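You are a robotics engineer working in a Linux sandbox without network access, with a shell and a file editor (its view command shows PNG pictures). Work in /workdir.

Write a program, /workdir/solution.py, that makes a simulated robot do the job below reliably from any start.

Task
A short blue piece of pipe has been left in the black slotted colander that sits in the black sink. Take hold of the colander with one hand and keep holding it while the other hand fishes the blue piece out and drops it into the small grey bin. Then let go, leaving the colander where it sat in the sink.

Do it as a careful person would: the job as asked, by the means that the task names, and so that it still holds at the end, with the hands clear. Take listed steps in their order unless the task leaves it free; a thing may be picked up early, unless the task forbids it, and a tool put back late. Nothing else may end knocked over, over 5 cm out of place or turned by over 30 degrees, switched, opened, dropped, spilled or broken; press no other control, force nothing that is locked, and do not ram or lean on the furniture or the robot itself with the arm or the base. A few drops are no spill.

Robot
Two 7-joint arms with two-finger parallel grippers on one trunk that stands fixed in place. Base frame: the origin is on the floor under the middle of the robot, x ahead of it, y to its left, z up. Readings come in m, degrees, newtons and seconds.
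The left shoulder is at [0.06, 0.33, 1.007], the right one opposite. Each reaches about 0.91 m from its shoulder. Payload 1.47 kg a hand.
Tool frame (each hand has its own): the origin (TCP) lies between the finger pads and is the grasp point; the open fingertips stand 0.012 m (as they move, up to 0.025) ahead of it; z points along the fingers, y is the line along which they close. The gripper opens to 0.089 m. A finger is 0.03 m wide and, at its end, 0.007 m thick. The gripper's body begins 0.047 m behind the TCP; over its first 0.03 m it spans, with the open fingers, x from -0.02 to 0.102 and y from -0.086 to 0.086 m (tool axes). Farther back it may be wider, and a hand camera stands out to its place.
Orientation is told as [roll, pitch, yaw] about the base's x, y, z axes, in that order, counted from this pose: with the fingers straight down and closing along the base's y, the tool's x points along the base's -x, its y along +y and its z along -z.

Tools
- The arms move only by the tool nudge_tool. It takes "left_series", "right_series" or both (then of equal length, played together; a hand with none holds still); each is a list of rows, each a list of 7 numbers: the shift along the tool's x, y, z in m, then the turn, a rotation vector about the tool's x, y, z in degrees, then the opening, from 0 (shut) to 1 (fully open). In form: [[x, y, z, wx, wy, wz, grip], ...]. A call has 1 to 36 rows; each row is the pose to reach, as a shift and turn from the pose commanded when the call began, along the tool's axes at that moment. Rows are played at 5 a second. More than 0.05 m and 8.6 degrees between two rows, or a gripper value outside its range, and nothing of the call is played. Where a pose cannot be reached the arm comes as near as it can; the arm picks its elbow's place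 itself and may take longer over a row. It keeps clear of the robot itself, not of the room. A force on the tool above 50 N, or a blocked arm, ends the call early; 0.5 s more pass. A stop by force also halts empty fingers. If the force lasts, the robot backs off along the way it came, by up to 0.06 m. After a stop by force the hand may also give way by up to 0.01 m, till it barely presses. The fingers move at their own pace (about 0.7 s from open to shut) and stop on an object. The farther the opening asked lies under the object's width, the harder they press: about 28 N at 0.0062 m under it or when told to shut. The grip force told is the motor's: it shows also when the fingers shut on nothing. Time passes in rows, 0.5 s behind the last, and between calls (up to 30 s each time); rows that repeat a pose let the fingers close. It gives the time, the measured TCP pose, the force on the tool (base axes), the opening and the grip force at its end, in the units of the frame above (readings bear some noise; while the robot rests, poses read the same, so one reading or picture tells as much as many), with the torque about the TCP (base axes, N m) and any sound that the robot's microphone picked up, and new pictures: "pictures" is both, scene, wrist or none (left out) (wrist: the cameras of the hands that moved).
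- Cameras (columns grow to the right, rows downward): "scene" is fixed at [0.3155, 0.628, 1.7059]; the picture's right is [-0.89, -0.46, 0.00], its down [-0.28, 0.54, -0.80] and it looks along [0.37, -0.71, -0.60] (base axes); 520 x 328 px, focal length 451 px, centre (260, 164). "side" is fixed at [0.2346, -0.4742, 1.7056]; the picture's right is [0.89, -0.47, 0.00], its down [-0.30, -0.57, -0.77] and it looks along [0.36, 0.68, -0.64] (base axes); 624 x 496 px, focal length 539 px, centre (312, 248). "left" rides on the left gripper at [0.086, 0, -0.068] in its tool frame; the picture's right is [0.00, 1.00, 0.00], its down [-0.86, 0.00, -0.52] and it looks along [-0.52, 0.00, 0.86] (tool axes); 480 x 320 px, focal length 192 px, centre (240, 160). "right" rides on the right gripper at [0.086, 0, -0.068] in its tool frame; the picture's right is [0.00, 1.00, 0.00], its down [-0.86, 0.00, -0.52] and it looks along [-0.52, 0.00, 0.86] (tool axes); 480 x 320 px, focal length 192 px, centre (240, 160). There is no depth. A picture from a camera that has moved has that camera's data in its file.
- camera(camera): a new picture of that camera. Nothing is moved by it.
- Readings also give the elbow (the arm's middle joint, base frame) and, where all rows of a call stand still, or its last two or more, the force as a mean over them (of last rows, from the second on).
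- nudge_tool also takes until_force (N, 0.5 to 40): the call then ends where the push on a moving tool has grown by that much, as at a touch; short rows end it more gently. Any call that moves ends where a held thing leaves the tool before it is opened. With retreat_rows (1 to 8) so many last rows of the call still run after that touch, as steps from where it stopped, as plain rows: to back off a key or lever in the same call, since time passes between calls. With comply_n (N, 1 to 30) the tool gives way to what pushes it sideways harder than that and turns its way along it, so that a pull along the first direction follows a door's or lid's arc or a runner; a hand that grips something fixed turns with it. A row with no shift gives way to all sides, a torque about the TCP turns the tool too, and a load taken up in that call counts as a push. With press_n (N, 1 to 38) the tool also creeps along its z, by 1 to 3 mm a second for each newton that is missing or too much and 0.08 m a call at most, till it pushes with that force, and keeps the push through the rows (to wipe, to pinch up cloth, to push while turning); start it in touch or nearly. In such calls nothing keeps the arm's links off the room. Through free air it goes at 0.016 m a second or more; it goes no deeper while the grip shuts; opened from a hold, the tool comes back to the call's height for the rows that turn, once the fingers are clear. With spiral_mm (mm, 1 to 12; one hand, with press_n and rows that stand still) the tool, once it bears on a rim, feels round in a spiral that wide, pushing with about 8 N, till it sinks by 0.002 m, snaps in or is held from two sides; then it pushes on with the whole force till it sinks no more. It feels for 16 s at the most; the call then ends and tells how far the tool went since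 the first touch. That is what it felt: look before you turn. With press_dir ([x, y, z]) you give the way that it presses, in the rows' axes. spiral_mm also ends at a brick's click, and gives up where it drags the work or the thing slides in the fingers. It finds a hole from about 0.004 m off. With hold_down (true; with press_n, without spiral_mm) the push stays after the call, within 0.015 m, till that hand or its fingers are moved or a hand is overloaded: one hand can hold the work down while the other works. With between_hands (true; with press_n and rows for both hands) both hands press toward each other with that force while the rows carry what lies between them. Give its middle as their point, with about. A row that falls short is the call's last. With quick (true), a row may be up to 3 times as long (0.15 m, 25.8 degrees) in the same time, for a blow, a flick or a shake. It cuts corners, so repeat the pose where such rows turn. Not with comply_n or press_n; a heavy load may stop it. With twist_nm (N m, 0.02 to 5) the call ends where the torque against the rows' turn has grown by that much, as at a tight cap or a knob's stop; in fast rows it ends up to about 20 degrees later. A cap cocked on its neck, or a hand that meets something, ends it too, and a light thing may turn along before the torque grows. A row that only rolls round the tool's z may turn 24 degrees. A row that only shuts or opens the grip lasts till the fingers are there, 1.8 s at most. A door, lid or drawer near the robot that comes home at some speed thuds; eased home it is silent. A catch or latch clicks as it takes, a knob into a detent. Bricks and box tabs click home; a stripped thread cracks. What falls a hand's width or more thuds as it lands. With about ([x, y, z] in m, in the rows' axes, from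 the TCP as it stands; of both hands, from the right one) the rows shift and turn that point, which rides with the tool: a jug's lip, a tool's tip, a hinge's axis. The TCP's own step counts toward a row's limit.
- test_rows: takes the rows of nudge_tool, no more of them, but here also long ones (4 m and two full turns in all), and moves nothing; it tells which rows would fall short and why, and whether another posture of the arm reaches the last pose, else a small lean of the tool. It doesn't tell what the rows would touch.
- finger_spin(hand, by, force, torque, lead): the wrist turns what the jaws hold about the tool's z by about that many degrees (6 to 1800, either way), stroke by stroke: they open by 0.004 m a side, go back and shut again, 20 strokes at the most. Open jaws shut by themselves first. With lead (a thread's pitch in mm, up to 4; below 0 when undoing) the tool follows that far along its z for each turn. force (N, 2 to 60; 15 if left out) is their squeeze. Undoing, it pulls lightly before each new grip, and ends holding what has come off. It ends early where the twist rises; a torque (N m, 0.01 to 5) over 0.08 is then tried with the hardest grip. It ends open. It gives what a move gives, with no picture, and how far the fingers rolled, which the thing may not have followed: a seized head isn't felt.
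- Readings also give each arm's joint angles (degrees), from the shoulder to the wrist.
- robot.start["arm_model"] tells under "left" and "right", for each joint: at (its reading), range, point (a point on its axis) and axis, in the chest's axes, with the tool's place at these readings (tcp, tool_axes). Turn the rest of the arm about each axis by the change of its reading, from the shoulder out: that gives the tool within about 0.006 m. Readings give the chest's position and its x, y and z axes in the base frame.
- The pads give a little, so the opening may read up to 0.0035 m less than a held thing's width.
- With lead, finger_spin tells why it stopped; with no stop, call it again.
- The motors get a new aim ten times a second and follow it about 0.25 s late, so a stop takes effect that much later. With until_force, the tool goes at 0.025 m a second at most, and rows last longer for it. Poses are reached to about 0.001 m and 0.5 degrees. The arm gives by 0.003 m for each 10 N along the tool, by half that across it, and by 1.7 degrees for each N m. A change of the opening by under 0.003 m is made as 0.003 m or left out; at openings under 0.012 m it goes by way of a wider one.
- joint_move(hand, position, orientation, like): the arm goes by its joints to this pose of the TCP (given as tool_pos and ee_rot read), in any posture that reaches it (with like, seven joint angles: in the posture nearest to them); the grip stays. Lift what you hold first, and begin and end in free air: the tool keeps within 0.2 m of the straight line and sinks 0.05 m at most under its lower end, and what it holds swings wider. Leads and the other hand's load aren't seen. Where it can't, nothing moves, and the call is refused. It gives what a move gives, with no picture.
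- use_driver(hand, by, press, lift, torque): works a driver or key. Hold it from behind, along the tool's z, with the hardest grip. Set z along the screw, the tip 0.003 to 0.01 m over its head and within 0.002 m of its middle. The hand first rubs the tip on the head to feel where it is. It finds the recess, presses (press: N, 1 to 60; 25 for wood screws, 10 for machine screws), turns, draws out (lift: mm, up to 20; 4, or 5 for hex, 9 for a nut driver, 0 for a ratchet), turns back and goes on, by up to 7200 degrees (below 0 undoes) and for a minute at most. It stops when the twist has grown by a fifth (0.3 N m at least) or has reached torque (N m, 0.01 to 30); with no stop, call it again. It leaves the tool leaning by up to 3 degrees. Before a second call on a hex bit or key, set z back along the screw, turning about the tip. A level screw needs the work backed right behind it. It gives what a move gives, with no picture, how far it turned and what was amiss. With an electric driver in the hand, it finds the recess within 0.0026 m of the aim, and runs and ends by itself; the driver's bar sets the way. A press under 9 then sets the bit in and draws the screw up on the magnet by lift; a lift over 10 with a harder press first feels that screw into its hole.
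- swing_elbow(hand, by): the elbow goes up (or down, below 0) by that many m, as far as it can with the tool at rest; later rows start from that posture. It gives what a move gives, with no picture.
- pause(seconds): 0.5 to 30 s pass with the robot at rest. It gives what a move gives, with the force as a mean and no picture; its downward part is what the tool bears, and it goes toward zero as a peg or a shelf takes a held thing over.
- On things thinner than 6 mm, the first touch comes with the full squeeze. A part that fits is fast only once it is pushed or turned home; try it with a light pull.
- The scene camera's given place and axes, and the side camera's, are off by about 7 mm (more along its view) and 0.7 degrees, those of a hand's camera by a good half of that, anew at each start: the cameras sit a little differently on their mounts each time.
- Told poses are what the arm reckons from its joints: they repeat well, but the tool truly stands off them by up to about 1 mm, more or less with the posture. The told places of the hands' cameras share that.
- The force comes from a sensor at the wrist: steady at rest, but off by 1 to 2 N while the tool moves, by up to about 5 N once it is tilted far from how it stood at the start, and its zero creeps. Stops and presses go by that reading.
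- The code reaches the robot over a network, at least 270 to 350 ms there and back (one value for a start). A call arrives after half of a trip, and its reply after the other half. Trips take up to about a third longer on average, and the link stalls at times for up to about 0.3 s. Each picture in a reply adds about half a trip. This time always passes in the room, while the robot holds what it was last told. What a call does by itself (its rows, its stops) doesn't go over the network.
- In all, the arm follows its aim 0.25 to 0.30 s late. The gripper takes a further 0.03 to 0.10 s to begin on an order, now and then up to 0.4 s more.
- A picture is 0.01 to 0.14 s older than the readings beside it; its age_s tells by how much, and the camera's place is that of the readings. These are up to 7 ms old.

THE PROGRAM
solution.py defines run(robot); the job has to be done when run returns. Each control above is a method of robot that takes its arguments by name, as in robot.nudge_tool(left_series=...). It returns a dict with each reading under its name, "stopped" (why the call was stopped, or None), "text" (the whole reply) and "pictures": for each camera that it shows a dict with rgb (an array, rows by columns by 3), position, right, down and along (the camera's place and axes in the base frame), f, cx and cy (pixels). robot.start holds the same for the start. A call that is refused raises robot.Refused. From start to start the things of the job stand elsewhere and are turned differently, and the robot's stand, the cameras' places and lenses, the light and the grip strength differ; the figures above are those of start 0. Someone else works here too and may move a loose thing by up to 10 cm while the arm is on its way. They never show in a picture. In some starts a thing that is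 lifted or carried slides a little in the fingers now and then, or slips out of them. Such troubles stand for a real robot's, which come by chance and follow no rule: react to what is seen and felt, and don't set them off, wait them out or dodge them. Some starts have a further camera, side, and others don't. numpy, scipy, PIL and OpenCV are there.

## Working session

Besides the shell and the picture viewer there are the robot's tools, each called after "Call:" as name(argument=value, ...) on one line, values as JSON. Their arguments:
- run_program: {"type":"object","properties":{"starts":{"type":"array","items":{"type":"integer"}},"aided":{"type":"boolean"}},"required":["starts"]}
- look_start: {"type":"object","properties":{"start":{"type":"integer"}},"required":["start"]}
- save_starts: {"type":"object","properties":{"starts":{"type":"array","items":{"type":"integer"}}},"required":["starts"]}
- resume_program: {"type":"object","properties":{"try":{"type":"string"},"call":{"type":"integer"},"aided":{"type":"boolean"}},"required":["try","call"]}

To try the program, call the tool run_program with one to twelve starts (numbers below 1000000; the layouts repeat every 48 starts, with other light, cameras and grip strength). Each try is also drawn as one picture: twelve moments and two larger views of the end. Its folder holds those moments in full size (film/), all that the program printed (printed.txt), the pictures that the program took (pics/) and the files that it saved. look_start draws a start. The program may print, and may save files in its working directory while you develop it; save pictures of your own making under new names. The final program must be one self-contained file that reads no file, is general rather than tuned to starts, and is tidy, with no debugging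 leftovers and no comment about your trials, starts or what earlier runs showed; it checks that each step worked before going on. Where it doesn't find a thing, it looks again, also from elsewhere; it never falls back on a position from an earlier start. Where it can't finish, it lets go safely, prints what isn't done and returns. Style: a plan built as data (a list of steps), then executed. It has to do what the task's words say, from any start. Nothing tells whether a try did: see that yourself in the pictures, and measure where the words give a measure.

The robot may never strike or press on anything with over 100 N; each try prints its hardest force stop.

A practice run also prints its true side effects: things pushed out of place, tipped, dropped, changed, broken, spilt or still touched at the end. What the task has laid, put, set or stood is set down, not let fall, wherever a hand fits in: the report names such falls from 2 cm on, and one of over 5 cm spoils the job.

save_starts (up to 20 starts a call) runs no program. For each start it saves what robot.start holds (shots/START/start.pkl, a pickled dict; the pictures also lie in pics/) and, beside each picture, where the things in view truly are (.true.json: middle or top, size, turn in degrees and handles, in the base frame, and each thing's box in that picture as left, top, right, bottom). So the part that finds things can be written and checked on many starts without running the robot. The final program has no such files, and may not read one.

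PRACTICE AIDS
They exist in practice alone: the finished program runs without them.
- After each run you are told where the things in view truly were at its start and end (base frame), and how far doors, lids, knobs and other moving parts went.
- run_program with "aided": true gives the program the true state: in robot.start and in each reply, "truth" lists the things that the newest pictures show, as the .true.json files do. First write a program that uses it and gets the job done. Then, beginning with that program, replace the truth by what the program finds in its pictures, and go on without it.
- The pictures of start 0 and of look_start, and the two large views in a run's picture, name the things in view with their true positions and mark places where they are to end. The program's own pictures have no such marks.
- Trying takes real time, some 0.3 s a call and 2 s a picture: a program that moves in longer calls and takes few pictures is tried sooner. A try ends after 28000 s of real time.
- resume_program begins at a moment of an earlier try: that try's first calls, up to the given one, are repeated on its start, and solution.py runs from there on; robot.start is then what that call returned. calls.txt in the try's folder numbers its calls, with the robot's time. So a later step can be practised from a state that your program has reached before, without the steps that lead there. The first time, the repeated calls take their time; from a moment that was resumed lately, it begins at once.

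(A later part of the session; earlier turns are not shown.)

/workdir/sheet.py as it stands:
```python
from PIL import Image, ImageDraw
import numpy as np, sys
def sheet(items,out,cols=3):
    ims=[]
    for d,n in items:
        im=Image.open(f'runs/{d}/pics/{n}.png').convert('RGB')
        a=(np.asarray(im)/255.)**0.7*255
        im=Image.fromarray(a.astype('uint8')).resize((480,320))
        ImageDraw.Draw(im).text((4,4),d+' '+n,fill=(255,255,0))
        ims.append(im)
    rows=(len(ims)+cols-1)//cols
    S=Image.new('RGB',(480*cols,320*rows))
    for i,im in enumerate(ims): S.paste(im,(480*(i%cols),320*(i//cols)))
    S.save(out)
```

```bash
cd /workdir && for f in $(grep -l "left the tool\|slipped" runs/*/printed.txt); do echo "$f: $(grep -h 'left the tool\|slipped' $f | cut -c1-150 | tr '\n' '|')"; done; python - <<'E'
from sheet import sheet
sheet([('041_start7008',n) for n in ('023_left','025_left','033_left','037_left','040_left','047_left')],'/tmp/s7008.png')
E
```

```text
runs/009_start0/printed.txt:   stop@23 t=45 stopped in row 7 (left hand): the held thing left the tool; the commanded pose is now the measured one|Could not lift the pipe out: the left hand was stopped on its way up: stopped in row 7 (left hand): the held thing left the tool; the commanded pose i|  stop@33 t=63 stopped in row 7 (left hand): the held thing left the tool; the commanded pose is now the measured one|Could not lift the pipe out: the left hand was stopped on its way up: stopped in row 7 (left hand): the held thing left the tool; the commanded pose i|  stop@43 t=82 stopped in row 8 (left hand): the held thing left the tool; the commanded pose is now the measured one|Could not lift the pipe out: the left hand was stopped on its way up: stopped in row 8 (left hand): the held thing left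 the tool; the commanded pose i|
runs/014_start47/printed.txt:   stop@60 stopped in row 8 (right hand): the held thing left the tool; the comma [0.7215, -0.258, 1.1822]|Could not lift the pipe out: the right hand was stopped on its way up: stopped in row 8 (right hand): the held thing left the tool; the commanded pose|
runs/015_start8/printed.txt:   stop@66 stopped in row 6 (right hand): the held thing left the tool; the comma [0.6819, -0.2749, 1.1529]|Could not lift the pipe out: the right hand was stopped on its way up: stopped in row 6 (right hand): the held thing left the tool; the commanded pose|
runs/017_start10/printed.txt: Could not carry the pipe to the bin: the colander slipped out of the fingers.|
runs/017_start16/printed.txt: Could not carry the pipe to the bin: the pipe slipped out of the fingers.|
runs/017_start7/printed.txt: Could not carry the pipe to the bin: the pipe slipped out of the fingers.|
runs/017_start9/printed.txt: Could not carry the pipe to the bin: the pipe slipped out of the fingers.|
runs/023_start1076/printed.txt:   stop@25 stopped in row 7 (right hand): the held thing left the tool; the comma [0.6883, -0.2628, 1.1651]|Could not lift the pipe out: the right hand was stopped on its way up: stopped in row 7 (right hand): the held thing left the tool; the commanded pose|
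runs/026_start2031/printed.txt: Could not lift the pipe out: the right hand was stopped on its way up: stopped in row 6 (right hand): the held thing left the tool; the commanded pose|
runs/027_start2041/printed.txt: Could not lift the pipe out: the right hand was stopped on its way up: stopped in row 8 (right hand): the held thing left the tool; the commanded pose|Could not lift the pipe out: the right hand was stopped on its way up: stopped in row 7 (right hand): the held thing left the tool; the commanded pose|
runs/039_start3016/printed.txt:   stop@22 stopped in row 9 (left hand): the held thing left the tool; the comman [0.7213, 0.297, 1.1891]|Could not lift the pipe out: the left hand was stopped on its way up: stopped in row 9 (left hand): the held thing left the tool; the commanded pose i|
runs/040_start3022/printed.txt:   stop@23 stopped in row 8 (right hand): the held thing left the tool; the comma [0.6338, -0.2808, 1.1791]|Could not lift the pipe out: the right hand was stopped on its way up: stopped in row 8 (right hand): the held thing left the tool; the commanded pose|
runs/040_start3026/printed.txt:   stop@31 stopped in row 9 (right hand): the held thing left the tool; the comma [0.4617, -0.3325, 1.3296]|Could not carry the pipe to the bin: the right hand did not get there: stopped in row 9 (right hand): the held thing left the tool; the commanded pose|
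runs/041_start7008/printed.txt: Could not lift the pipe out: the left hand was stopped on its way up: stopped in row 9 (left hand): the held thing left the tool; the commanded pose i|
```

View /tmp/s7008.png

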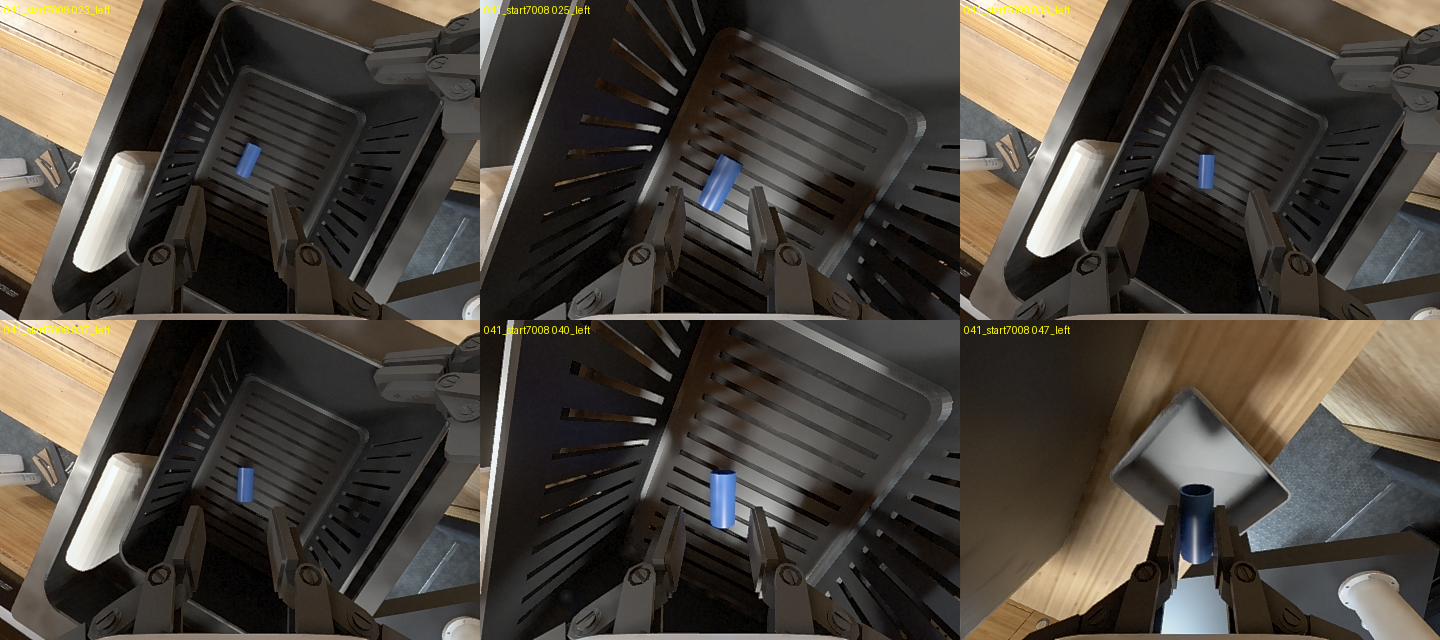

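Call:
run_program(starts=[7020,7021,7022,7023,7024,7025,7026,7027,7028,7029,7030,7031])

```text
start 7020: the program ran to its end; ended at 104 s after 43 calls; force stops 0; side effects: none; picture: runs/042_start7020/film.png
truly, at the start (base frame, m): sink colander middle [0.67, -0.21, 1.122], turned 90.0 degrees; pipe offcut middle [0.7, -0.21, 1.076], turned 90.0 degrees; parts bin middle [0.413, -0.247, 0.925], turned 91.0 degrees
truly, at the end (base frame, m): sink colander middle [0.667, -0.21, 1.122], turned 90.0 degrees; pipe offcut middle [0.408, -0.241, 0.915], turned 122.0 degrees; parts bin middle [0.413, -0.247, 0.925], turned 91.0 degrees; flanged sink middle [0.69, -0.15, 1.097], turned 90.0 degrees; foam packing block middle [0.815, -0.09, 1.111]; sink bowl middle [0.69, -0.145, 0.977], turned 90.0 degrees
Done: the pipe is in the bin and the colander is where it sat.

start 7021: the program ran to its end; ended at 100 s after 43 calls; force stops 0; side effects: none; picture: runs/042_start7021/film.png
truly, at the start (base frame, m): sink colander middle [0.67, -0.21, 1.122], turned 90.0 degrees; pipe offcut middle [0.7, -0.21, 1.076], turned 90.0 degrees; parts bin middle [0.419, -0.002, 0.925], turned 65.0 degrees
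truly, at the end (base frame, m): sink colander middle [0.668, -0.209, 1.122], turned 90.0 degrees; pipe offcut middle [0.424, -0.004, 0.915], turned 91.0 degrees; parts bin middle [0.419, -0.002, 0.925], turned 65.0 degrees; flanged sink middle [0.69, -0.15, 1.097], turned 90.0 degrees; foam packing block middle [0.815, -0.09, 1.111]; sink bowl middle [0.69, -0.145, 0.977], turned 90.0 degrees
Done: the pipe is in the bin and the colander is where it sat.

start 7022: the program ran to its end; ended at 99 s after 40 calls; force stops 0; side effects: none; picture: runs/042_start7022/film.png
truly, at the start (base frame, m): sink colander middle [0.62, -0.21, 1.122], turned 90.0 degrees; pipe offcut middle [0.65, -0.21, 1.076], turned 90.0 degrees; parts bin middle [0.354, -0.167, 0.925], turned 177.0 degrees; flanged sink middle [0.64, -0.15, 1.097], turned 90.0 degrees
truly, at the end (base frame, m): sink colander middle [0.621, -0.209, 1.122], turned 90.0 degrees; pipe offcut middle [0.349, -0.172, 0.915], turned 117.0 degrees; parts bin middle [0.354, -0.167, 0.925], turned 177.0 degrees; flanged sink middle [0.64, -0.15, 1.097], turned 90.0 degrees; foam packing block middle [0.765, -0.09, 1.111]; sink bowl middle [0.64, -0.145, 0.977], turned 90.0 degrees
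Done: the pipe is in the bin and the colander is where it sat.

start 7023: the program ran to its end; ended at 113 s after 48 calls; force stops 0; side effects: none; picture: runs/042_start7023/film.png
truly, at the start (base frame, m): sink colander middle [0.62, -0.26, 1.122], turned 90.0 degrees; pipe offcut middle [0.65, -0.26, 1.076], turned 90.0 degrees; parts bin middle [0.385, -0.035, 0.925], turned 8.0 degrees; flanged sink middle [0.64, -0.2, 1.097], turned 90.0 degrees
truly, at the end (base frame, m): sink colander middle [0.621, -0.26, 1.122], turned 90.0 degrees; pipe offcut middle [0.385, -0.033, 0.915], turned -15.0 degrees; parts bin middle [0.385, -0.035, 0.925], turned 8.0 degrees; flanged sink middle [0.64, -0.2, 1.097], turned 90.0 degrees; foam packing block middle [0.765, -0.14, 1.111]; sink bowl middle [0.64, -0.195, 0.977], turned 90.0 degrees; drain kit carton middle [0.7, 0.084, 0.957], turned 90.0 degrees
Could not grip the pipe: it is not seen where it was before.
Done: the pipe is in the bin and the colander is where it sat.

start 7024: the program ran to its end; ended at 99 s after 46 calls; force stops 0; side effects: none; picture: runs/042_start7024/film.png
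truly, at the start (base frame, m): sink colander middle [0.693, 0.113, 1.122], turned 135.0 degrees; pipe offcut middle [0.714, 0.134, 1.076], turned 135.0 degrees; parts bin middle [0.501, -0.029, 0.925], turned 15.0 degrees
truly, at the end (base frame, m): sink colander middle [0.693, 0.112, 1.122], turned 135.0 degrees; pipe offcut middle [0.498, -0.027, 0.915], turned 16.0 degrees; parts bin middle [0.501, -0.029, 0.925], turned 15.0 degrees; flanged sink middle [0.665, 0.17, 1.097], turned 135.0 degrees; sink bowl middle [0.661, 0.173, 0.977], turned 135.0 degrees; foam packing block middle [0.711, 0.3, 1.111]
Could not grip the pipe: it is not seen where it was before.
Done: the pipe is in the bin and the colander is where it sat.

start 7025: the program ran to its end; ended at 90 s after 41 calls; force stops 0; side effects: none; picture: runs/042_start7025/film.png
truly, at the start (base frame, m): sink colander middle [0.62, -0.26, 1.122], turned 90.0 degrees; pipe offcut middle [0.65, -0.26, 1.076], turned 90.0 degrees; parts bin middle [0.385, -0.215, 0.925], turned 64.0 degrees; flanged sink middle [0.64, -0.2, 1.097], turned 90.0 degrees
truly, at the end (base frame, m): sink colander middle [0.617, -0.259, 1.122], turned 89.0 degrees; pipe offcut middle [0.389, -0.209, 0.915], turned -132.0 degrees; parts bin middle [0.385, -0.215, 0.925], turned 64.0 degrees; flanged sink middle [0.64, -0.2, 1.097], turned 90.0 degrees; foam packing block middle [0.765, -0.14, 1.111]; sink bowl middle [0.64, -0.195, 0.977], turned 90.0 degrees
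Done: the pipe is in the bin and the colander is where it sat.

start 7026: the program ran to its end; ended at 118 s after 54 calls; force stops 0; side effects: none; picture: runs/042_start7026/film.png
truly, at the start (base frame, m): sink colander middle [0.62, -0.26, 1.122], turned 90.0 degrees; pipe offcut middle [0.65, -0.26, 1.076], turned 90.0 degrees; parts bin middle [0.384, -0.153, 0.925], turned 40.0 degrees; flanged sink middle [0.64, -0.2, 1.097], turned 90.0 degrees
truly, at the end (base frame, m): sink colander middle [0.62, -0.26, 1.122], turned 90.0 degrees; pipe offcut middle [0.381, -0.151, 0.915], turned -177.0 degrees; parts bin middle [0.384, -0.153, 0.925], turned 40.0 degrees; flanged sink middle [0.64, -0.2, 1.097], turned 90.0 degrees; foam packing block middle [0.765, -0.14, 1.111]; sink bowl middle [0.64, -0.195, 0.977], turned 90.0 degrees
Could not lift the pipe out: the right hand was stopped on its way up: stopped in row 10 (right hand): the held thing left the tool; the commanded pose is now the measured one.
Done: the pipe is in the bin and the colander is where it sat.

start 7027: the program ran to its end; ended at 84 s after 41 calls; force stops 0; side effects: none; picture: runs/042_start7027/film.png
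truly, at the start (base frame, m): sink colander middle [0.62, -0.26, 1.122], turned 90.0 degrees; pipe offcut middle [0.65, -0.26, 1.076], turned 90.0 degrees; parts bin middle [0.378, -0.19, 0.925], turned -128.0 degrees; flanged sink middle [0.64, -0.2, 1.097], turned 90.0 degrees
truly, at the end (base frame, m): sink colander middle [0.62, -0.26, 1.122], turned 90.0 degrees; pipe offcut middle [0.376, -0.186, 0.915], turned -105.0 degrees; parts bin middle [0.378, -0.19, 0.925], turned -128.0 degrees; flanged sink middle [0.64, -0.2, 1.097], turned 90.0 degrees; foam packing block middle [0.765, -0.14, 1.111]; sink bowl middle [0.64, -0.195, 0.977], turned 90.0 degrees
Done: the pipe is in the bin and the colander is where it sat.

start 7028: the program ran to its end; ended at 98 s after 44 calls; force stops 0; side effects: none; picture: runs/042_start7028/film.png
truly, at the start (base frame, m): sink colander middle [0.67, -0.26, 1.122], turned 90.0 degrees; pipe offcut middle [0.7, -0.26, 1.076], turned 90.0 degrees; parts bin middle [0.421, 0.025, 0.925], turned -102.0 degrees
truly, at the end (base frame, m): sink colander middle [0.669, -0.261, 1.122], turned 90.0 degrees; pipe offcut middle [0.421, 0.022, 0.915], turned 45.0 degrees; parts bin middle [0.421, 0.025, 0.925], turned -102.0 degrees; flanged sink middle [0.69, -0.2, 1.097], turned 90.0 degrees; foam packing block middle [0.815, -0.14, 1.111]; sink bowl middle [0.69, -0.195, 0.977], turned 90.0 degrees; drain kit carton middle [0.75, 0.084, 0.957], turned 90.0 degrees
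Done: the pipe is in the bin and the colander is where it sat.

start 7029: the program ran to its end; ended at 102 s after 52 calls; force stops 0; side effects: none; picture: runs/042_start7029/film.png
truly, at the start (base frame, m): sink colander middle [0.62, -0.26, 1.122], turned 90.0 degrees; pipe offcut middle [0.65, -0.26, 1.076], turned 90.0 degrees; parts bin middle [0.378, 0.087, 0.925], turned -60.0 degrees; flanged sink middle [0.64, -0.2, 1.097], turned 90.0 degrees
truly, at the end (base frame, m): sink colander middle [0.623, -0.26, 1.122], turned 90.0 degrees; pipe offcut middle [0.372, 0.086, 0.915], turned 78.0 degrees; parts bin middle [0.378, 0.087, 0.925], turned -60.0 degrees; flanged sink middle [0.64, -0.2, 1.097], turned 90.0 degrees; foam packing block middle [0.765, -0.14, 1.111]; sink bowl middle [0.64, -0.195, 0.977], turned 90.0 degrees; drain kit carton middle [0.7, 0.084, 0.957], turned 90.0 degrees
Could not lift the pipe out: the right hand was stopped on its way up: stopped in row 8 (right hand): the held thing left the tool; the commanded pose is now the measured one.
Done: the pipe is in the bin and the colander is where it sat.

start 7030: the program ran to its end; ended at 118 s after 53 calls; force stops 0; side effects: none; picture: runs/042_start7030/film.png
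truly, at the start (base frame, m): sink colander middle [0.62, -0.31, 1.122], turned 90.0 degrees; pipe offcut middle [0.65, -0.31, 1.076], turned 90.0 degrees; parts bin middle [0.369, -0.045, 0.925], turned -158.0 degrees; flanged sink middle [0.64, -0.25, 1.097], turned 90.0 degrees
truly, at the end (base frame, m): sink colander middle [0.62, -0.31, 1.122], turned 90.0 degrees; pipe offcut middle [0.36, -0.048, 0.915], turned -134.0 degrees; parts bin middle [0.369, -0.045, 0.925], turned -158.0 degrees; flanged sink middle [0.64, -0.25, 1.097], turned 90.0 degrees; foam packing block middle [0.765, -0.19, 1.111]; sink bowl middle [0.64, -0.245, 0.977], turned 90.0 degrees
Could not lift the pipe out: the right hand was stopped on its way up: stopped in row 8 (right hand): the held thing left the tool; the commanded pose is now the measured one.
Done: the pipe is in the bin and the colander is where it sat.

start 7031: the program ran to its end; ended at 131 s after 64 calls; force stops 0; side effects: none; picture: runs/042_start7031/film.png
truly, at the start (base frame, m): sink colander middle [0.693, 0.113, 1.122], turned 135.0 degrees; pipe offcut middle [0.714, 0.134, 1.076], turned 135.0 degrees; parts bin middle [0.421, 0.033, 0.925], turned -93.0 degrees; flanged sink middle [0.665, 0.17, 1.097], turned 135.0 degrees
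truly, at the end (base frame, m): sink colander middle [0.694, 0.11, 1.122], turned 136.0 degrees; pipe offcut middle [0.417, 0.036, 0.915], turned 61.0 degrees; parts bin middle [0.421, 0.033, 0.925], turned -93.0 degrees; flanged sink middle [0.665, 0.17, 1.097], turned 135.0 degrees; foam packing block middle [0.711, 0.3, 1.111]; sink bowl middle [0.661, 0.173, 0.977], turned 135.0 degrees
Could not grip the pipe: it is not seen where it was before.
Could not lift the pipe out: the left hand was stopped on its way up: stopped in row 9 (left hand): the held thing left the tool; the commanded pose is now the measured one.
Done: the pipe is in the bin and the colander is where it sat.
```

```bash
cd /workdir && diff <(sed -n '/^def ways_to_pick/,/^def ways_to_rake/p;/def grip_pipe/,/def carry_pipe/p;/def corrected/,/def grip_pipe/p;/def nudge/,/def planner/p' solution_clean_029.py) <(sed -n '/^def ways_to_pick/,/^def ways_to_rake/p;/def grip_pipe/,/def carry_pipe/p;/def corrected/,/def grip_pipe/p;/def nudge/,/def planner/p' solution.py); diff <(sed -n '/^def ways_to_pick/,/^def ways_to_rake/p;/def grip_pipe/,/def carry_pipe/p' solution_clean_024.py) <(sed -n '/^def ways_to_pick/,/^def ways_to_rake/p;/def grip_pipe/,/def carry_pipe/p' solution.py); for s in 7026 7029 7030 7031; do ls runs/042_start$s/pics | grep png | tr '\n' ' '; echo; done; cat src/dev.py
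```

```text
32a33
>         """Goes down to the pipe, correcting the aim on the way, and shuts the fingers on it."""
000_left.png 000_right.png 000_scene.png 000_side.png 001_left.png 002_right.png 003_scene.png 004_side.png 009_right.png 010_right.png 017_left.png 018_right.png 026_right.png 028_right.png 036_right.png 040_right.png 042_right.png 050_right.png 051_scene.png 052_side.png 055_right.png 058_right.png 070_right.png 071_left.png 
000_left.png 000_right.png 000_scene.png 000_side.png 001_left.png 002_right.png 003_scene.png 004_side.png 008_right.png 009_right.png 013_left.png 014_right.png 023_right.png 025_right.png 033_right.png 037_right.png 039_right.png 048_right.png 049_scene.png 050_side.png 053_right.png 056_right.png 066_right.png 067_left.png 
000_left.png 000_right.png 000_scene.png 000_side.png 001_left.png 002_right.png 003_scene.png 004_side.png 008_right.png 009_right.png 016_left.png 017_right.png 025_right.png 027_right.png 035_right.png 039_right.png 041_right.png 050_right.png 051_scene.png 052_side.png 055_right.png 058_right.png 068_right.png 069_left.png 
000_left.png 000_right.png 000_scene.png 000_side.png 001_left.png 002_right.png 003_scene.png 004_side.png 008_left.png 009_left.png 014_left.png 015_right.png 023_left.png 025_left.png 028_left.png 029_right.png 030_scene.png 031_side.png 035_left.png 039_left.png 041_left.png 049_left.png 053_left.png 056_left.png 063_left.png 064_scene.png 065_side.png 068_left.png 071_left.png 081_left.png 082_right.png 


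# ---- development wrapper
import pickle, time, traceback
class Rec:
    def __init__(s, r):
        s.r, s.start, s.Refused, s.log, s.n = r, r.start, r.Refused, [("start", {}, r.start)], 0
        s.truth = {t["name"]: t for t in r.start.get("truth", [])}; s.time = 0; s.gf = 0; s.lines = []
    def moved(s, o, t):
        c = s.truth["sink colander"]; F = flat_pose(*c["centre"][:2], c["yaw"]); d = np.linalg.norm(np.subtract(o["centre"], t["centre"]))
        if d > .02 or t["name"] != "pipe offcut": print("  MOVED", t["name"], "%.0fmm to" % (d * 1000), (local(F, np.array(t["centre"])) * 1000).round(), "yaw", round((t.get("yaw", 0) - c["yaw"] + 90) % 180 - 90), "call", s.n)
    def __getattr__(s, name):
        def f(**k):
            s.n += 1
            r = getattr(s.r, name)(**k); s.log.append((name, k, r)); s.time = r.get("time", s.time)
            for t in r.get("truth", None) or []:
                o = s.truth.get(t["name"])
                if o and t["name"] in ("parts bin", "sink colander", "pipe offcut") and not (t["name"] == "pipe offcut" and min(r.get("left_grasp_force", s.gf), r.get("right_grasp_force", s.gf)) + s.gf > 5) and np.linalg.norm(np.subtract(o["centre"], t["centre"])) > .006: s.moved(o, t)
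                s.truth[t["name"]] = t
            if "left_grasp_force" in r: s.gf = min(r["left_grasp_force"], r["right_grasp_force"])
            if r.get("stopped"): print("  stop@%d" % s.n, r["stopped"][:70], r["left_tool_pos" if "left_series" in k else "right_tool_pos"])
            if name == "nudge_tool":
                h = "left" if "left_series" in k else "right"
                s.lines.append("%d t=%.1f %s rows %d pos %s J %s w %.4f gf %.0f F %s %s" % (s.n, s.time, h, len(k[h + "_series"]), r[h + "_tool_pos"], np.round(r[h + "_joint angles"]), r[h + "_gripper_width"], r[h + "_grasp_force"], r[h + "_ft_force"], r["stopped"] or ""))
            return r
        return f
def _note(R, name, F, *vals):
    t = R.truth.get({"colander": "sink colander", "bin": "parts bin", "pipe": "pipe offcut", "sink": "flanged sink"}[name])
    e = "" if t is None else "err %s yaw %.1f" % (((F[:2, 3] - t["centre"][:2]) * 1000).round(1), (yaw_of(F) - t.get("yaw", 0) + 90) % 180 - 90)
    R.lines.append("   %d see %s %s %.0f %s %s" % (R.n, name, F[:3, 3].round(3), yaw_of(F), [round(float(v), 2) if not isinstance(v, str) else v for v in vals], e))
_locate = locate
def locate(views, look, *a):
    r = _locate(views, look, *a)
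    _note(REC[0], "sink" if look is SINK_LOOK else "colander" if look is COLANDER_LOOK else "bin", *r); return r
_see = Job.see_pipe
def _s(self, *a, **k):
    r = _see(self, *a, **k)
    if r: _note(REC[0], "pipe", self.pipe.pose, self.pipe.fit, self.pipe.on)
    else: REC[0].lines.append("   %d no pipe" % REC[0].n)
    return r
Job.see_pipe = _s
_route = Planner.route
def _r(self, option, *a):
    t = time.time(); p = _route(self, option, *a); m = -1
    if p is not None:
        j, mi = self.arm.follow(p[None, ::10], self.arm.joints); m = min(self.arm_margins(j, mi, option.opening)[0, 8:].min(), self.hand_margin(p[80::10], option.opening, True).min())
    REC[0].lines.append("   route %s margin %.2f optcost %.2f open %.3f lean %.0f t %.1f" % (self.arm.side, m, option.cost, option.opening, np.degrees(np.arccos(-option.goal[2, 2])), time.time() - t))
    return p
Planner.route = _r
REC = [None]
_run = run
def run(robot):
    R = REC[0] = Rec(robot)
    try: _run(R)
    except Exception: traceback.print_exc(file=__import__("sys").stdout)
    print("calls", R.n, "time", R.time)
    pickle.dump(R.log, open("log.pkl", "wb")); open("trace.txt", "w").write("\n".join(R.lines) + "\n")
```

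```bash
cd /workdir && python - <<'E'
from sheet import sheet
it=[]
for d,ns in (('042_start7026',('028_right','036_right','050_right')),('042_start7029',('025_right','033_right','048_right')),('042_start7030',('027_right','035_right','050_right')),('042_start7031',('041_left','049_left','063_left'))):
    it+=[(d,n) for n in ns]
sheet(it,'/tmp/slips.png')
E
for s in 039_start3016 040_start3022; do grep -B4 -A1 "left the tool" runs/$s/trace.txt | cut -c1-170; echo; done
```

```text
18 t=42.1 left rows 10 pos [0.7172, 0.2851, 1.1392] J [  18.   31.  -25.   53.   12.   82. -143.] w 0.0640 gf 0 F [0.0, 0.3, 0.1] 
   19 see pipe [0.715 0.277 1.076] 138 [0.69, 'colander'] err [3.4 0.3] yaw 1.8
20 t=46.1 left rows 12 pos [0.7129, 0.2775, 1.0935] J [  16.   37.  -23.   48.   14.   89. -141.] w 0.0640 gf 0 F [0.0, 0.2, 0.2] 
21 t=47.8 left rows 2 pos [0.7122, 0.2771, 1.0953] J [  16.   38.  -23.   46.   14.   90. -141.] w 0.0466 gf 27 F [0.9, 0.1, 2.4] 
22 t=50.2 left rows 13 pos [0.7213, 0.297, 1.1891] J [  18.   26.  -24.   56.   10.   76. -142.] w 0.0000 gf 22 F [0.4, -0.3, 0.1] stopped in row 9 (left hand): the held 
23 t=52.3 left rows 6 pos [0.7261, 0.3061, 1.2436] J [  19.   21.  -24.   58.    8.   70. -142.] w 0.0000 gf 22 F [0.5, 0.2, -0.4] 

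19 t=38.5 right rows 10 pos [0.6397, -0.2733, 1.1429] J [ 35.  11. -42.  84.  29.  74. -76.] w 0.0420 gf 0 F [0.2, -0.2, 0.2] 
   20 see pipe [ 0.65  -0.264  1.076] 90 [0.85, 'colander'] err [-0.  -3.4] yaw 0.5
21 t=42.5 right rows 12 pos [0.6464, -0.2666, 1.0967] J [ 35.  11. -40.  91.  29.  67. -77.] w 0.0420 gf 0 F [0.2, -0.1, 0.2] 
22 t=44.0 right rows 2 pos [0.6463, -0.2664, 1.0967] J [ 36.  11. -40.  91.  29.  67. -77.] w 0.0216 gf 28 F [0.2, -0.1, 0.3] 
23 t=46.2 right rows 13 pos [0.6338, -0.2808, 1.1791] J [ 32.  11. -40.  78.  28.  80. -74.] w 0.0000 gf 22 F [0.0, -0.3, -0.2] stopped in row 8 (right hand): the held th
24 t=48.7 right rows 7 pos [0.624, -0.2925, 1.2463] J [ 24.  16. -40.  60.  32.  94. -72.] w 0.0000 gf 23 F [0.4, -0.4, -0.2] 
```

View /tmp/slips.png

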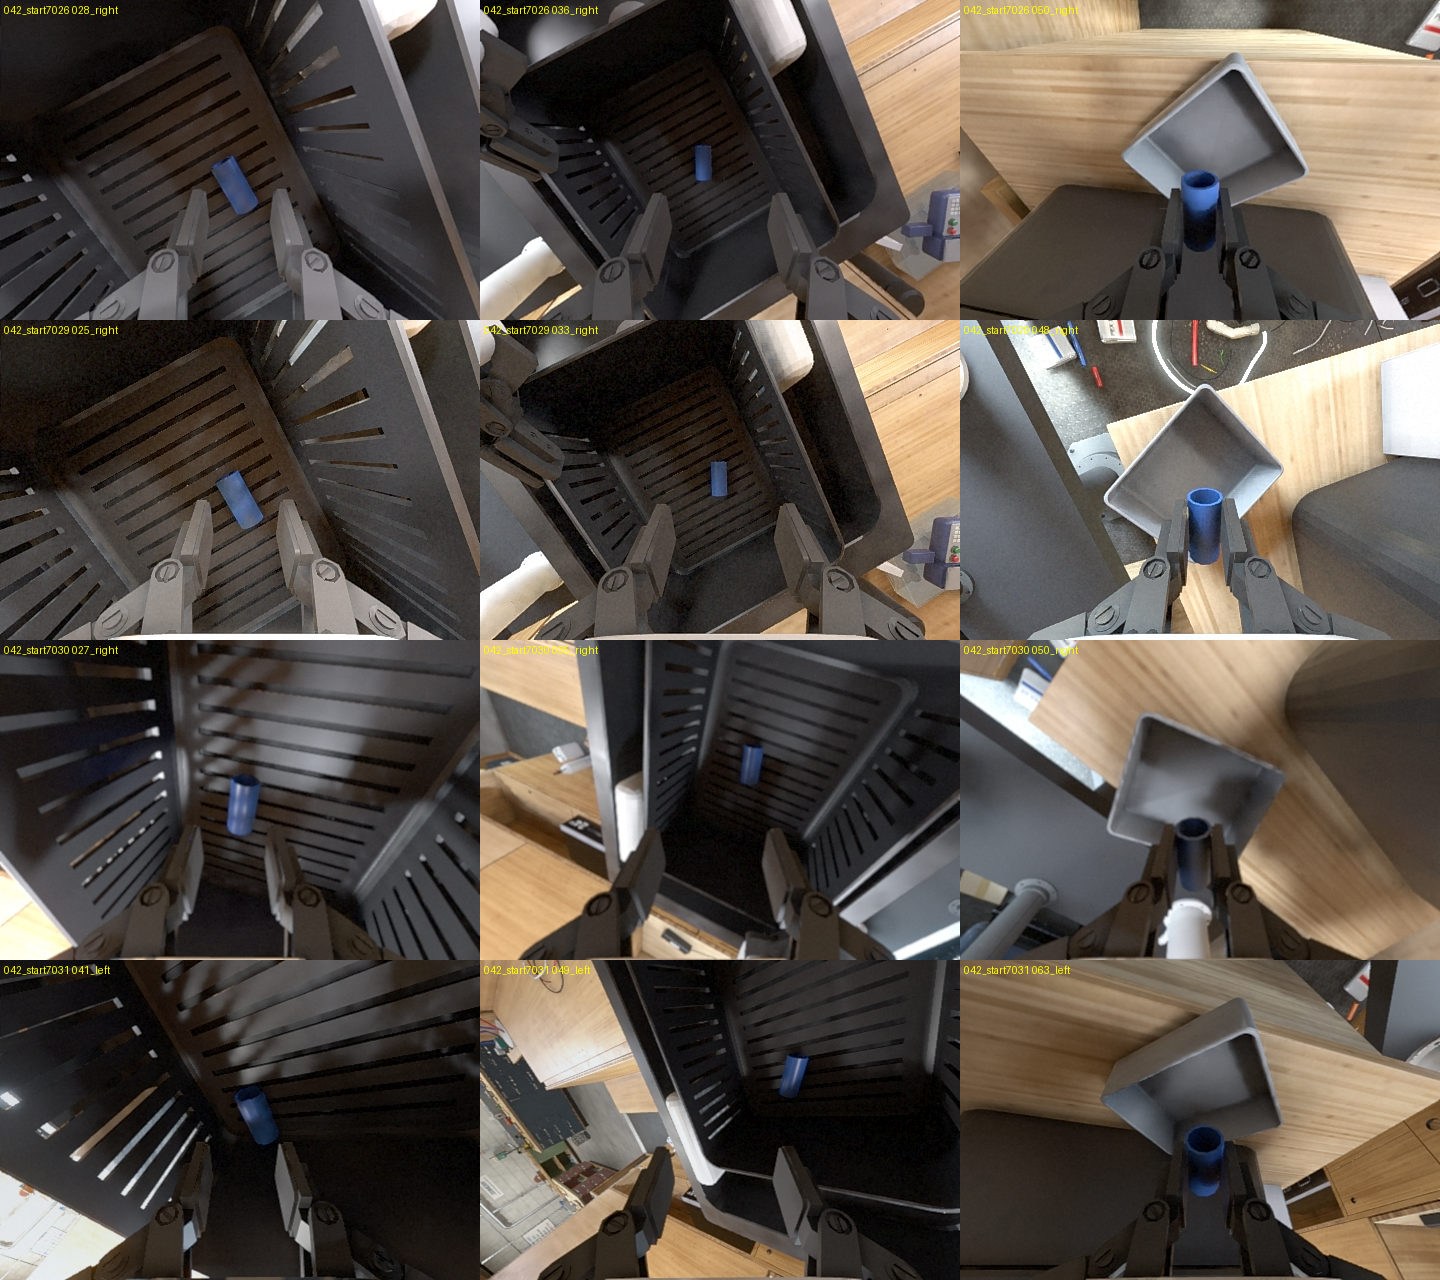

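Call:
run_program(starts=[7032,7033,7034,7035,7036,7037,7038,7039,7040,7041,7042,7043])

```text
start 7032: the program ran to its end; ended at 98 s after 42 calls; force stops 0; side effects: none; picture: runs/043_start7032/film.png
truly, at the start (base frame, m): sink colander middle [0.62, -0.26, 1.122], turned 90.0 degrees; pipe offcut middle [0.65, -0.26, 1.076], turned 90.0 degrees; parts bin middle [0.379, -0.024, 0.925], turned 87.0 degrees; flanged sink middle [0.64, -0.2, 1.097], turned 90.0 degrees
truly, at the end (base frame, m): sink colander middle [0.62, -0.259, 1.122], turned 90.0 degrees; pipe offcut middle [0.377, -0.023, 0.915], turned 135.0 degrees; parts bin middle [0.379, -0.024, 0.925], turned 87.0 degrees; flanged sink middle [0.64, -0.2, 1.097], turned 90.0 degrees; foam packing block middle [0.765, -0.14, 1.111]; sink bowl middle [0.64, -0.195, 0.977], turned 90.0 degrees; drain kit carton middle [0.7, 0.084, 0.957], turned 90.0 degrees
Done: the pipe is in the bin and the colander is where it sat.

start 7033: the program ran to its end; ended at 99 s after 42 calls; force stops 0; side effects: none; picture: runs/043_start7033/film.png
truly, at the start (base frame, m): sink colander middle [0.67, -0.26, 1.122], turned 90.0 degrees; pipe offcut middle [0.7, -0.26, 1.076], turned 90.0 degrees; parts bin middle [0.435, -0.076, 0.925], turned -21.0 degrees
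truly, at the end (base frame, m): sink colander middle [0.672, -0.259, 1.122], turned 90.0 degrees; pipe offcut middle [0.438, -0.075, 0.915], turned 120.0 degrees; parts bin middle [0.435, -0.076, 0.925], turned -21.0 degrees; flanged sink middle [0.69, -0.2, 1.097], turned 90.0 degrees; foam packing block middle [0.815, -0.14, 1.111]; sink bowl middle [0.69, -0.195, 0.977], turned 90.0 degrees; drain kit carton middle [0.75, 0.084, 0.957], turned 90.0 degrees
Done: the pipe is in the bin and the colander is where it sat.

start 7034: the program ran to its end; ended at 102 s after 44 calls; force stops 0; side effects: none; picture: runs/043_start7034/film.png
truly, at the start (base frame, m): sink colander middle [0.67, -0.21, 1.122], turned 90.0 degrees; pipe offcut middle [0.7, -0.21, 1.076], turned 90.0 degrees; parts bin middle [0.414, -0.143, 0.925], turned -9.0 degrees
truly, at the end (base frame, m): sink colander middle [0.669, -0.21, 1.122], turned 90.0 degrees; pipe offcut middle [0.414, -0.147, 0.915], turned 136.0 degrees; parts bin middle [0.414, -0.143, 0.925], turned -9.0 degrees; flanged sink middle [0.69, -0.15, 1.097], turned 90.0 degrees; foam packing block middle [0.815, -0.09, 1.111]; sink bowl middle [0.69, -0.145, 0.977], turned 90.0 degrees
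Done: the pipe is in the bin and the colander is where it sat.

start 7035: the program ran to its end; ended at 101 s after 43 calls; force stops 0; side effects: none; picture: runs/043_start7035/film.png
truly, at the start (base frame, m): sink colander middle [0.62, -0.26, 1.122], turned 90.0 degrees; pipe offcut middle [0.65, -0.26, 1.076], turned 90.0 degrees; parts bin middle [0.386, -0.046, 0.925], turned -158.0 degrees; flanged sink middle [0.64, -0.2, 1.097], turned 90.0 degrees
truly, at the end (base frame, m): sink colander middle [0.619, -0.26, 1.122], turned 90.0 degrees; pipe offcut middle [0.384, -0.05, 0.915], turned -179.0 degrees; parts bin middle [0.386, -0.046, 0.925], turned -158.0 degrees; flanged sink middle [0.64, -0.2, 1.097], turned 90.0 degrees; foam packing block middle [0.765, -0.14, 1.111]; sink bowl middle [0.64, -0.195, 0.977], turned 90.0 degrees; drain kit carton middle [0.7, 0.084, 0.957], turned 90.0 degrees
Done: the pipe is in the bin and the colander is where it sat.

start 7036: the program ran to its end; ended at 98 s after 43 calls; force stops 0; side effects: none; picture: runs/043_start7036/film.png
truly, at the start (base frame, m): sink colander middle [0.67, -0.26, 1.122], turned 90.0 degrees; pipe offcut middle [0.7, -0.26, 1.076], turned 90.0 degrees; parts bin middle [0.403, 0.008, 0.925], turned 5.0 degrees
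truly, at the end (base frame, m): sink colander middle [0.669, -0.26, 1.122], turned 90.0 degrees; pipe offcut middle [0.404, -0.001, 0.915], turned 149.0 degrees; parts bin middle [0.403, 0.008, 0.925], turned 5.0 degrees; flanged sink middle [0.69, -0.2, 1.097], turned 90.0 degrees; foam packing block middle [0.815, -0.14, 1.111]; sink bowl middle [0.69, -0.195, 0.977], turned 90.0 degrees; drain kit carton middle [0.75, 0.084, 0.957], turned 90.0 degrees
Done: the pipe is in the bin and the colander is where it sat.

start 7037: the program ran to its end; ended at 101 s after 43 calls; force stops 0; side effects: none; picture: runs/043_start7037/film.png
truly, at the start (base frame, m): sink colander middle [0.67, -0.31, 1.122], turned 90.0 degrees; pipe offcut middle [0.7, -0.31, 1.076], turned 90.0 degrees; parts bin middle [0.416, 0.067, 0.925], turned -83.0 degrees
truly, at the end (base frame, m): sink colander middle [0.669, -0.31, 1.122], turned 90.0 degrees; pipe offcut middle [0.415, 0.073, 0.915], turned 75.0 degrees; parts bin middle [0.416, 0.067, 0.925], turned -83.0 degrees; flanged sink middle [0.69, -0.25, 1.097], turned 90.0 degrees; foam packing block middle [0.815, -0.19, 1.111]; sink bowl middle [0.69, -0.245, 0.977], turned 90.0 degrees; drain kit carton middle [0.75, 0.034, 0.957], turned 90.0 degrees
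Done: the pipe is in the bin and the colander is where it sat.

start 7038: the program ran to its end; ended at 90 s after 41 calls; force stops 0; side effects: none; picture: runs/043_start7038/film.png
truly, at the start (base frame, m): sink colander middle [0.62, -0.26, 1.122], turned 90.0 degrees; pipe offcut middle [0.65, -0.26, 1.076], turned 90.0 degrees; parts bin middle [0.364, -0.164, 0.925], turned -83.0 degrees; flanged sink middle [0.64, -0.2, 1.097], turned 90.0 degrees
truly, at the end (base frame, m): sink colander middle [0.62, -0.261, 1.122], turned 89.0 degrees; pipe offcut middle [0.365, -0.166, 0.915], turned -58.0 degrees; parts bin middle [0.364, -0.164, 0.925], turned -83.0 degrees; flanged sink middle [0.64, -0.2, 1.097], turned 90.0 degrees; foam packing block middle [0.765, -0.14, 1.111]; sink bowl middle [0.64, -0.195, 0.977], turned 90.0 degrees
Done: the pipe is in the bin and the colander is where it sat.

start 7039: the program ran to its end; ended at 100 s after 43 calls; force stops 0; side effects: none; picture: runs/043_start7039/film.png
truly, at the start (base frame, m): sink colander middle [0.67, -0.21, 1.122], turned 90.0 degrees; pipe offcut middle [0.7, -0.21, 1.076], turned 90.0 degrees; parts bin middle [0.42, -0.013, 0.925], turned -96.0 degrees
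truly, at the end (base frame, m): sink colander middle [0.67, -0.211, 1.122], turned 89.0 degrees; pipe offcut middle [0.415, -0.011, 0.915], turned 121.0 degrees; parts bin middle [0.42, -0.013, 0.925], turned -96.0 degrees; flanged sink middle [0.69, -0.15, 1.097], turned 90.0 degrees; foam packing block middle [0.815, -0.09, 1.111]; sink bowl middle [0.69, -0.145, 0.977], turned 90.0 degrees; drain kit carton middle [0.75, 0.134, 0.957], turned 90.0 degrees
Done: the pipe is in the bin and the colander is where it sat.

start 7040: the program ran to its end; ended at 107 s after 49 calls; force stops 0; side effects: none; picture: runs/043_start7040/film.png
truly, at the start (base frame, m): sink colander middle [0.62, -0.31, 1.122], turned 90.0 degrees; pipe offcut middle [0.65, -0.31, 1.076], turned 90.0 degrees; parts bin middle [0.382, -0.255, 0.925], turned 28.0 degrees
truly, at the end (base frame, m): sink colander middle [0.619, -0.309, 1.122], turned 91.0 degrees; pipe offcut middle [0.377, -0.261, 0.915], turned 60.0 degrees; parts bin middle [0.382, -0.255, 0.925], turned 28.0 degrees; flanged sink middle [0.64, -0.25, 1.097], turned 90.0 degrees; foam packing block middle [0.765, -0.19, 1.111]; sink bowl middle [0.64, -0.245, 0.977], turned 90.0 degrees; drain kit carton middle [0.7, 0.034, 0.957], turned 90.0 degrees
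Could not grip the pipe: the fingers missed it.
Done: the pipe is in the bin and the colander is where it sat.

start 7041: the program ran to its end; ended at 116 s after 50 calls; force stops 0; side effects: none; picture: runs/043_start7041/film.png
truly, at the start (base frame, m): sink colander middle [0.693, 0.113, 1.122], turned 135.0 degrees; pipe offcut middle [0.714, 0.134, 1.076], turned 135.0 degrees; parts bin middle [0.513, -0.079, 0.925], turned -44.0 degrees; flanged sink middle [0.665, 0.17, 1.097], turned 135.0 degrees
truly, at the end (base frame, m): sink colander middle [0.693, 0.112, 1.122], turned 136.0 degrees; pipe offcut middle [0.514, -0.079, 0.915], turned -178.0 degrees; parts bin middle [0.513, -0.079, 0.925], turned -44.0 degrees; flanged sink middle [0.665, 0.17, 1.097], turned 135.0 degrees; foam packing block middle [0.711, 0.3, 1.111]; sink bowl middle [0.661, 0.173, 0.977], turned 135.0 degrees
Could not grip the pipe: the fingers missed it.
Done: the pipe is in the bin and the colander is where it sat.

start 7042: the program ran to its end; ended at 80 s after 40 calls; force stops 0; side effects: none; picture: runs/043_start7042/film.png
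truly, at the start (base frame, m): sink colander middle [0.693, 0.113, 1.122], turned 135.0 degrees; pipe offcut middle [0.714, 0.134, 1.076], turned 135.0 degrees; parts bin middle [0.465, 0.028, 0.925], turned 58.0 degrees; flanged sink middle [0.665, 0.17, 1.097], turned 135.0 degrees
truly, at the end (base frame, m): sink colander middle [0.691, 0.111, 1.122], turned 136.0 degrees; pipe offcut middle [0.47, 0.028, 0.915], turned -91.0 degrees; parts bin middle [0.465, 0.028, 0.925], turned 58.0 degrees; flanged sink middle [0.665, 0.17, 1.097], turned 135.0 degrees; sink bowl middle [0.661, 0.173, 0.977], turned 135.0 degrees; foam packing block middle [0.711, 0.3, 1.111]
Done: the pipe is in the bin and the colander is where it sat.

start 7043: the program ran to its end; ended at 98 s after 43 calls; force stops 0; side effects: none; picture: runs/043_start7043/film.png
truly, at the start (base frame, m): sink colander middle [0.67, -0.21, 1.122], turned 90.0 degrees; pipe offcut middle [0.7, -0.21, 1.076], turned 90.0 degrees; parts bin middle [0.425, 0.053, 0.925], turned 12.0 degrees
truly, at the end (base frame, m): sink colander middle [0.668, -0.21, 1.122], turned 90.0 degrees; pipe offcut middle [0.434, 0.042, 0.915], turned -150.0 degrees; parts bin middle [0.425, 0.053, 0.925], turned 12.0 degrees; flanged sink middle [0.69, -0.15, 1.097], turned 90.0 degrees; foam packing block middle [0.815, -0.09, 1.111]; sink bowl middle [0.69, -0.145, 0.977], turned 90.0 degrees; drain kit carton middle [0.75, 0.134, 0.957], turned 90.0 degrees
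Done: the pipe is in the bin and the colander is where it sat.
```

```bash
cd /workdir && md5sum solution.py solution_clean_041.py && ls runs | tail -3 && for s in 7040 7041; do ls runs/043_start$s/pics | grep png | tr '\n' ' '; echo; done
```

```text
5cbd25b09e6fc79eba2246d2a49365de  solution.py
5cbd25b09e6fc79eba2246d2a49365de  solution_clean_041.py
043_start7041
043_start7042
043_start7043
000_left.png 000_right.png 000_scene.png 000_side.png 001_left.png 002_right.png 003_scene.png 004_side.png 008_right.png 009_right.png 013_left.png 014_right.png 022_right.png 024_right.png 031_right.png 033_right.png 036_right.png 043_right.png 044_scene.png 045_side.png 048_right.png 051_right.png 061_right.png 063_left.png 
000_left.png 000_right.png 000_scene.png 000_side.png 001_left.png 002_right.png 003_scene.png 004_side.png 008_left.png 009_left.png 014_left.png 015_right.png 023_left.png 025_left.png 032_left.png 035_left.png 037_left.png 047_left.png 048_scene.png 049_side.png 052_left.png 055_left.png 066_left.png 067_right.png 
```

```bash
cd /workdir && python - <<'E'
from sheet import sheet
it=[]
for d,ns in (('043_start7040',('024_right','031_right','061_right')),('043_start7041',('025_left','032_left','066_left'))):
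    it+=[(d,n) for n in ns]
sheet(it,'/tmp/miss.png')
E
```

```text
(no output)
```

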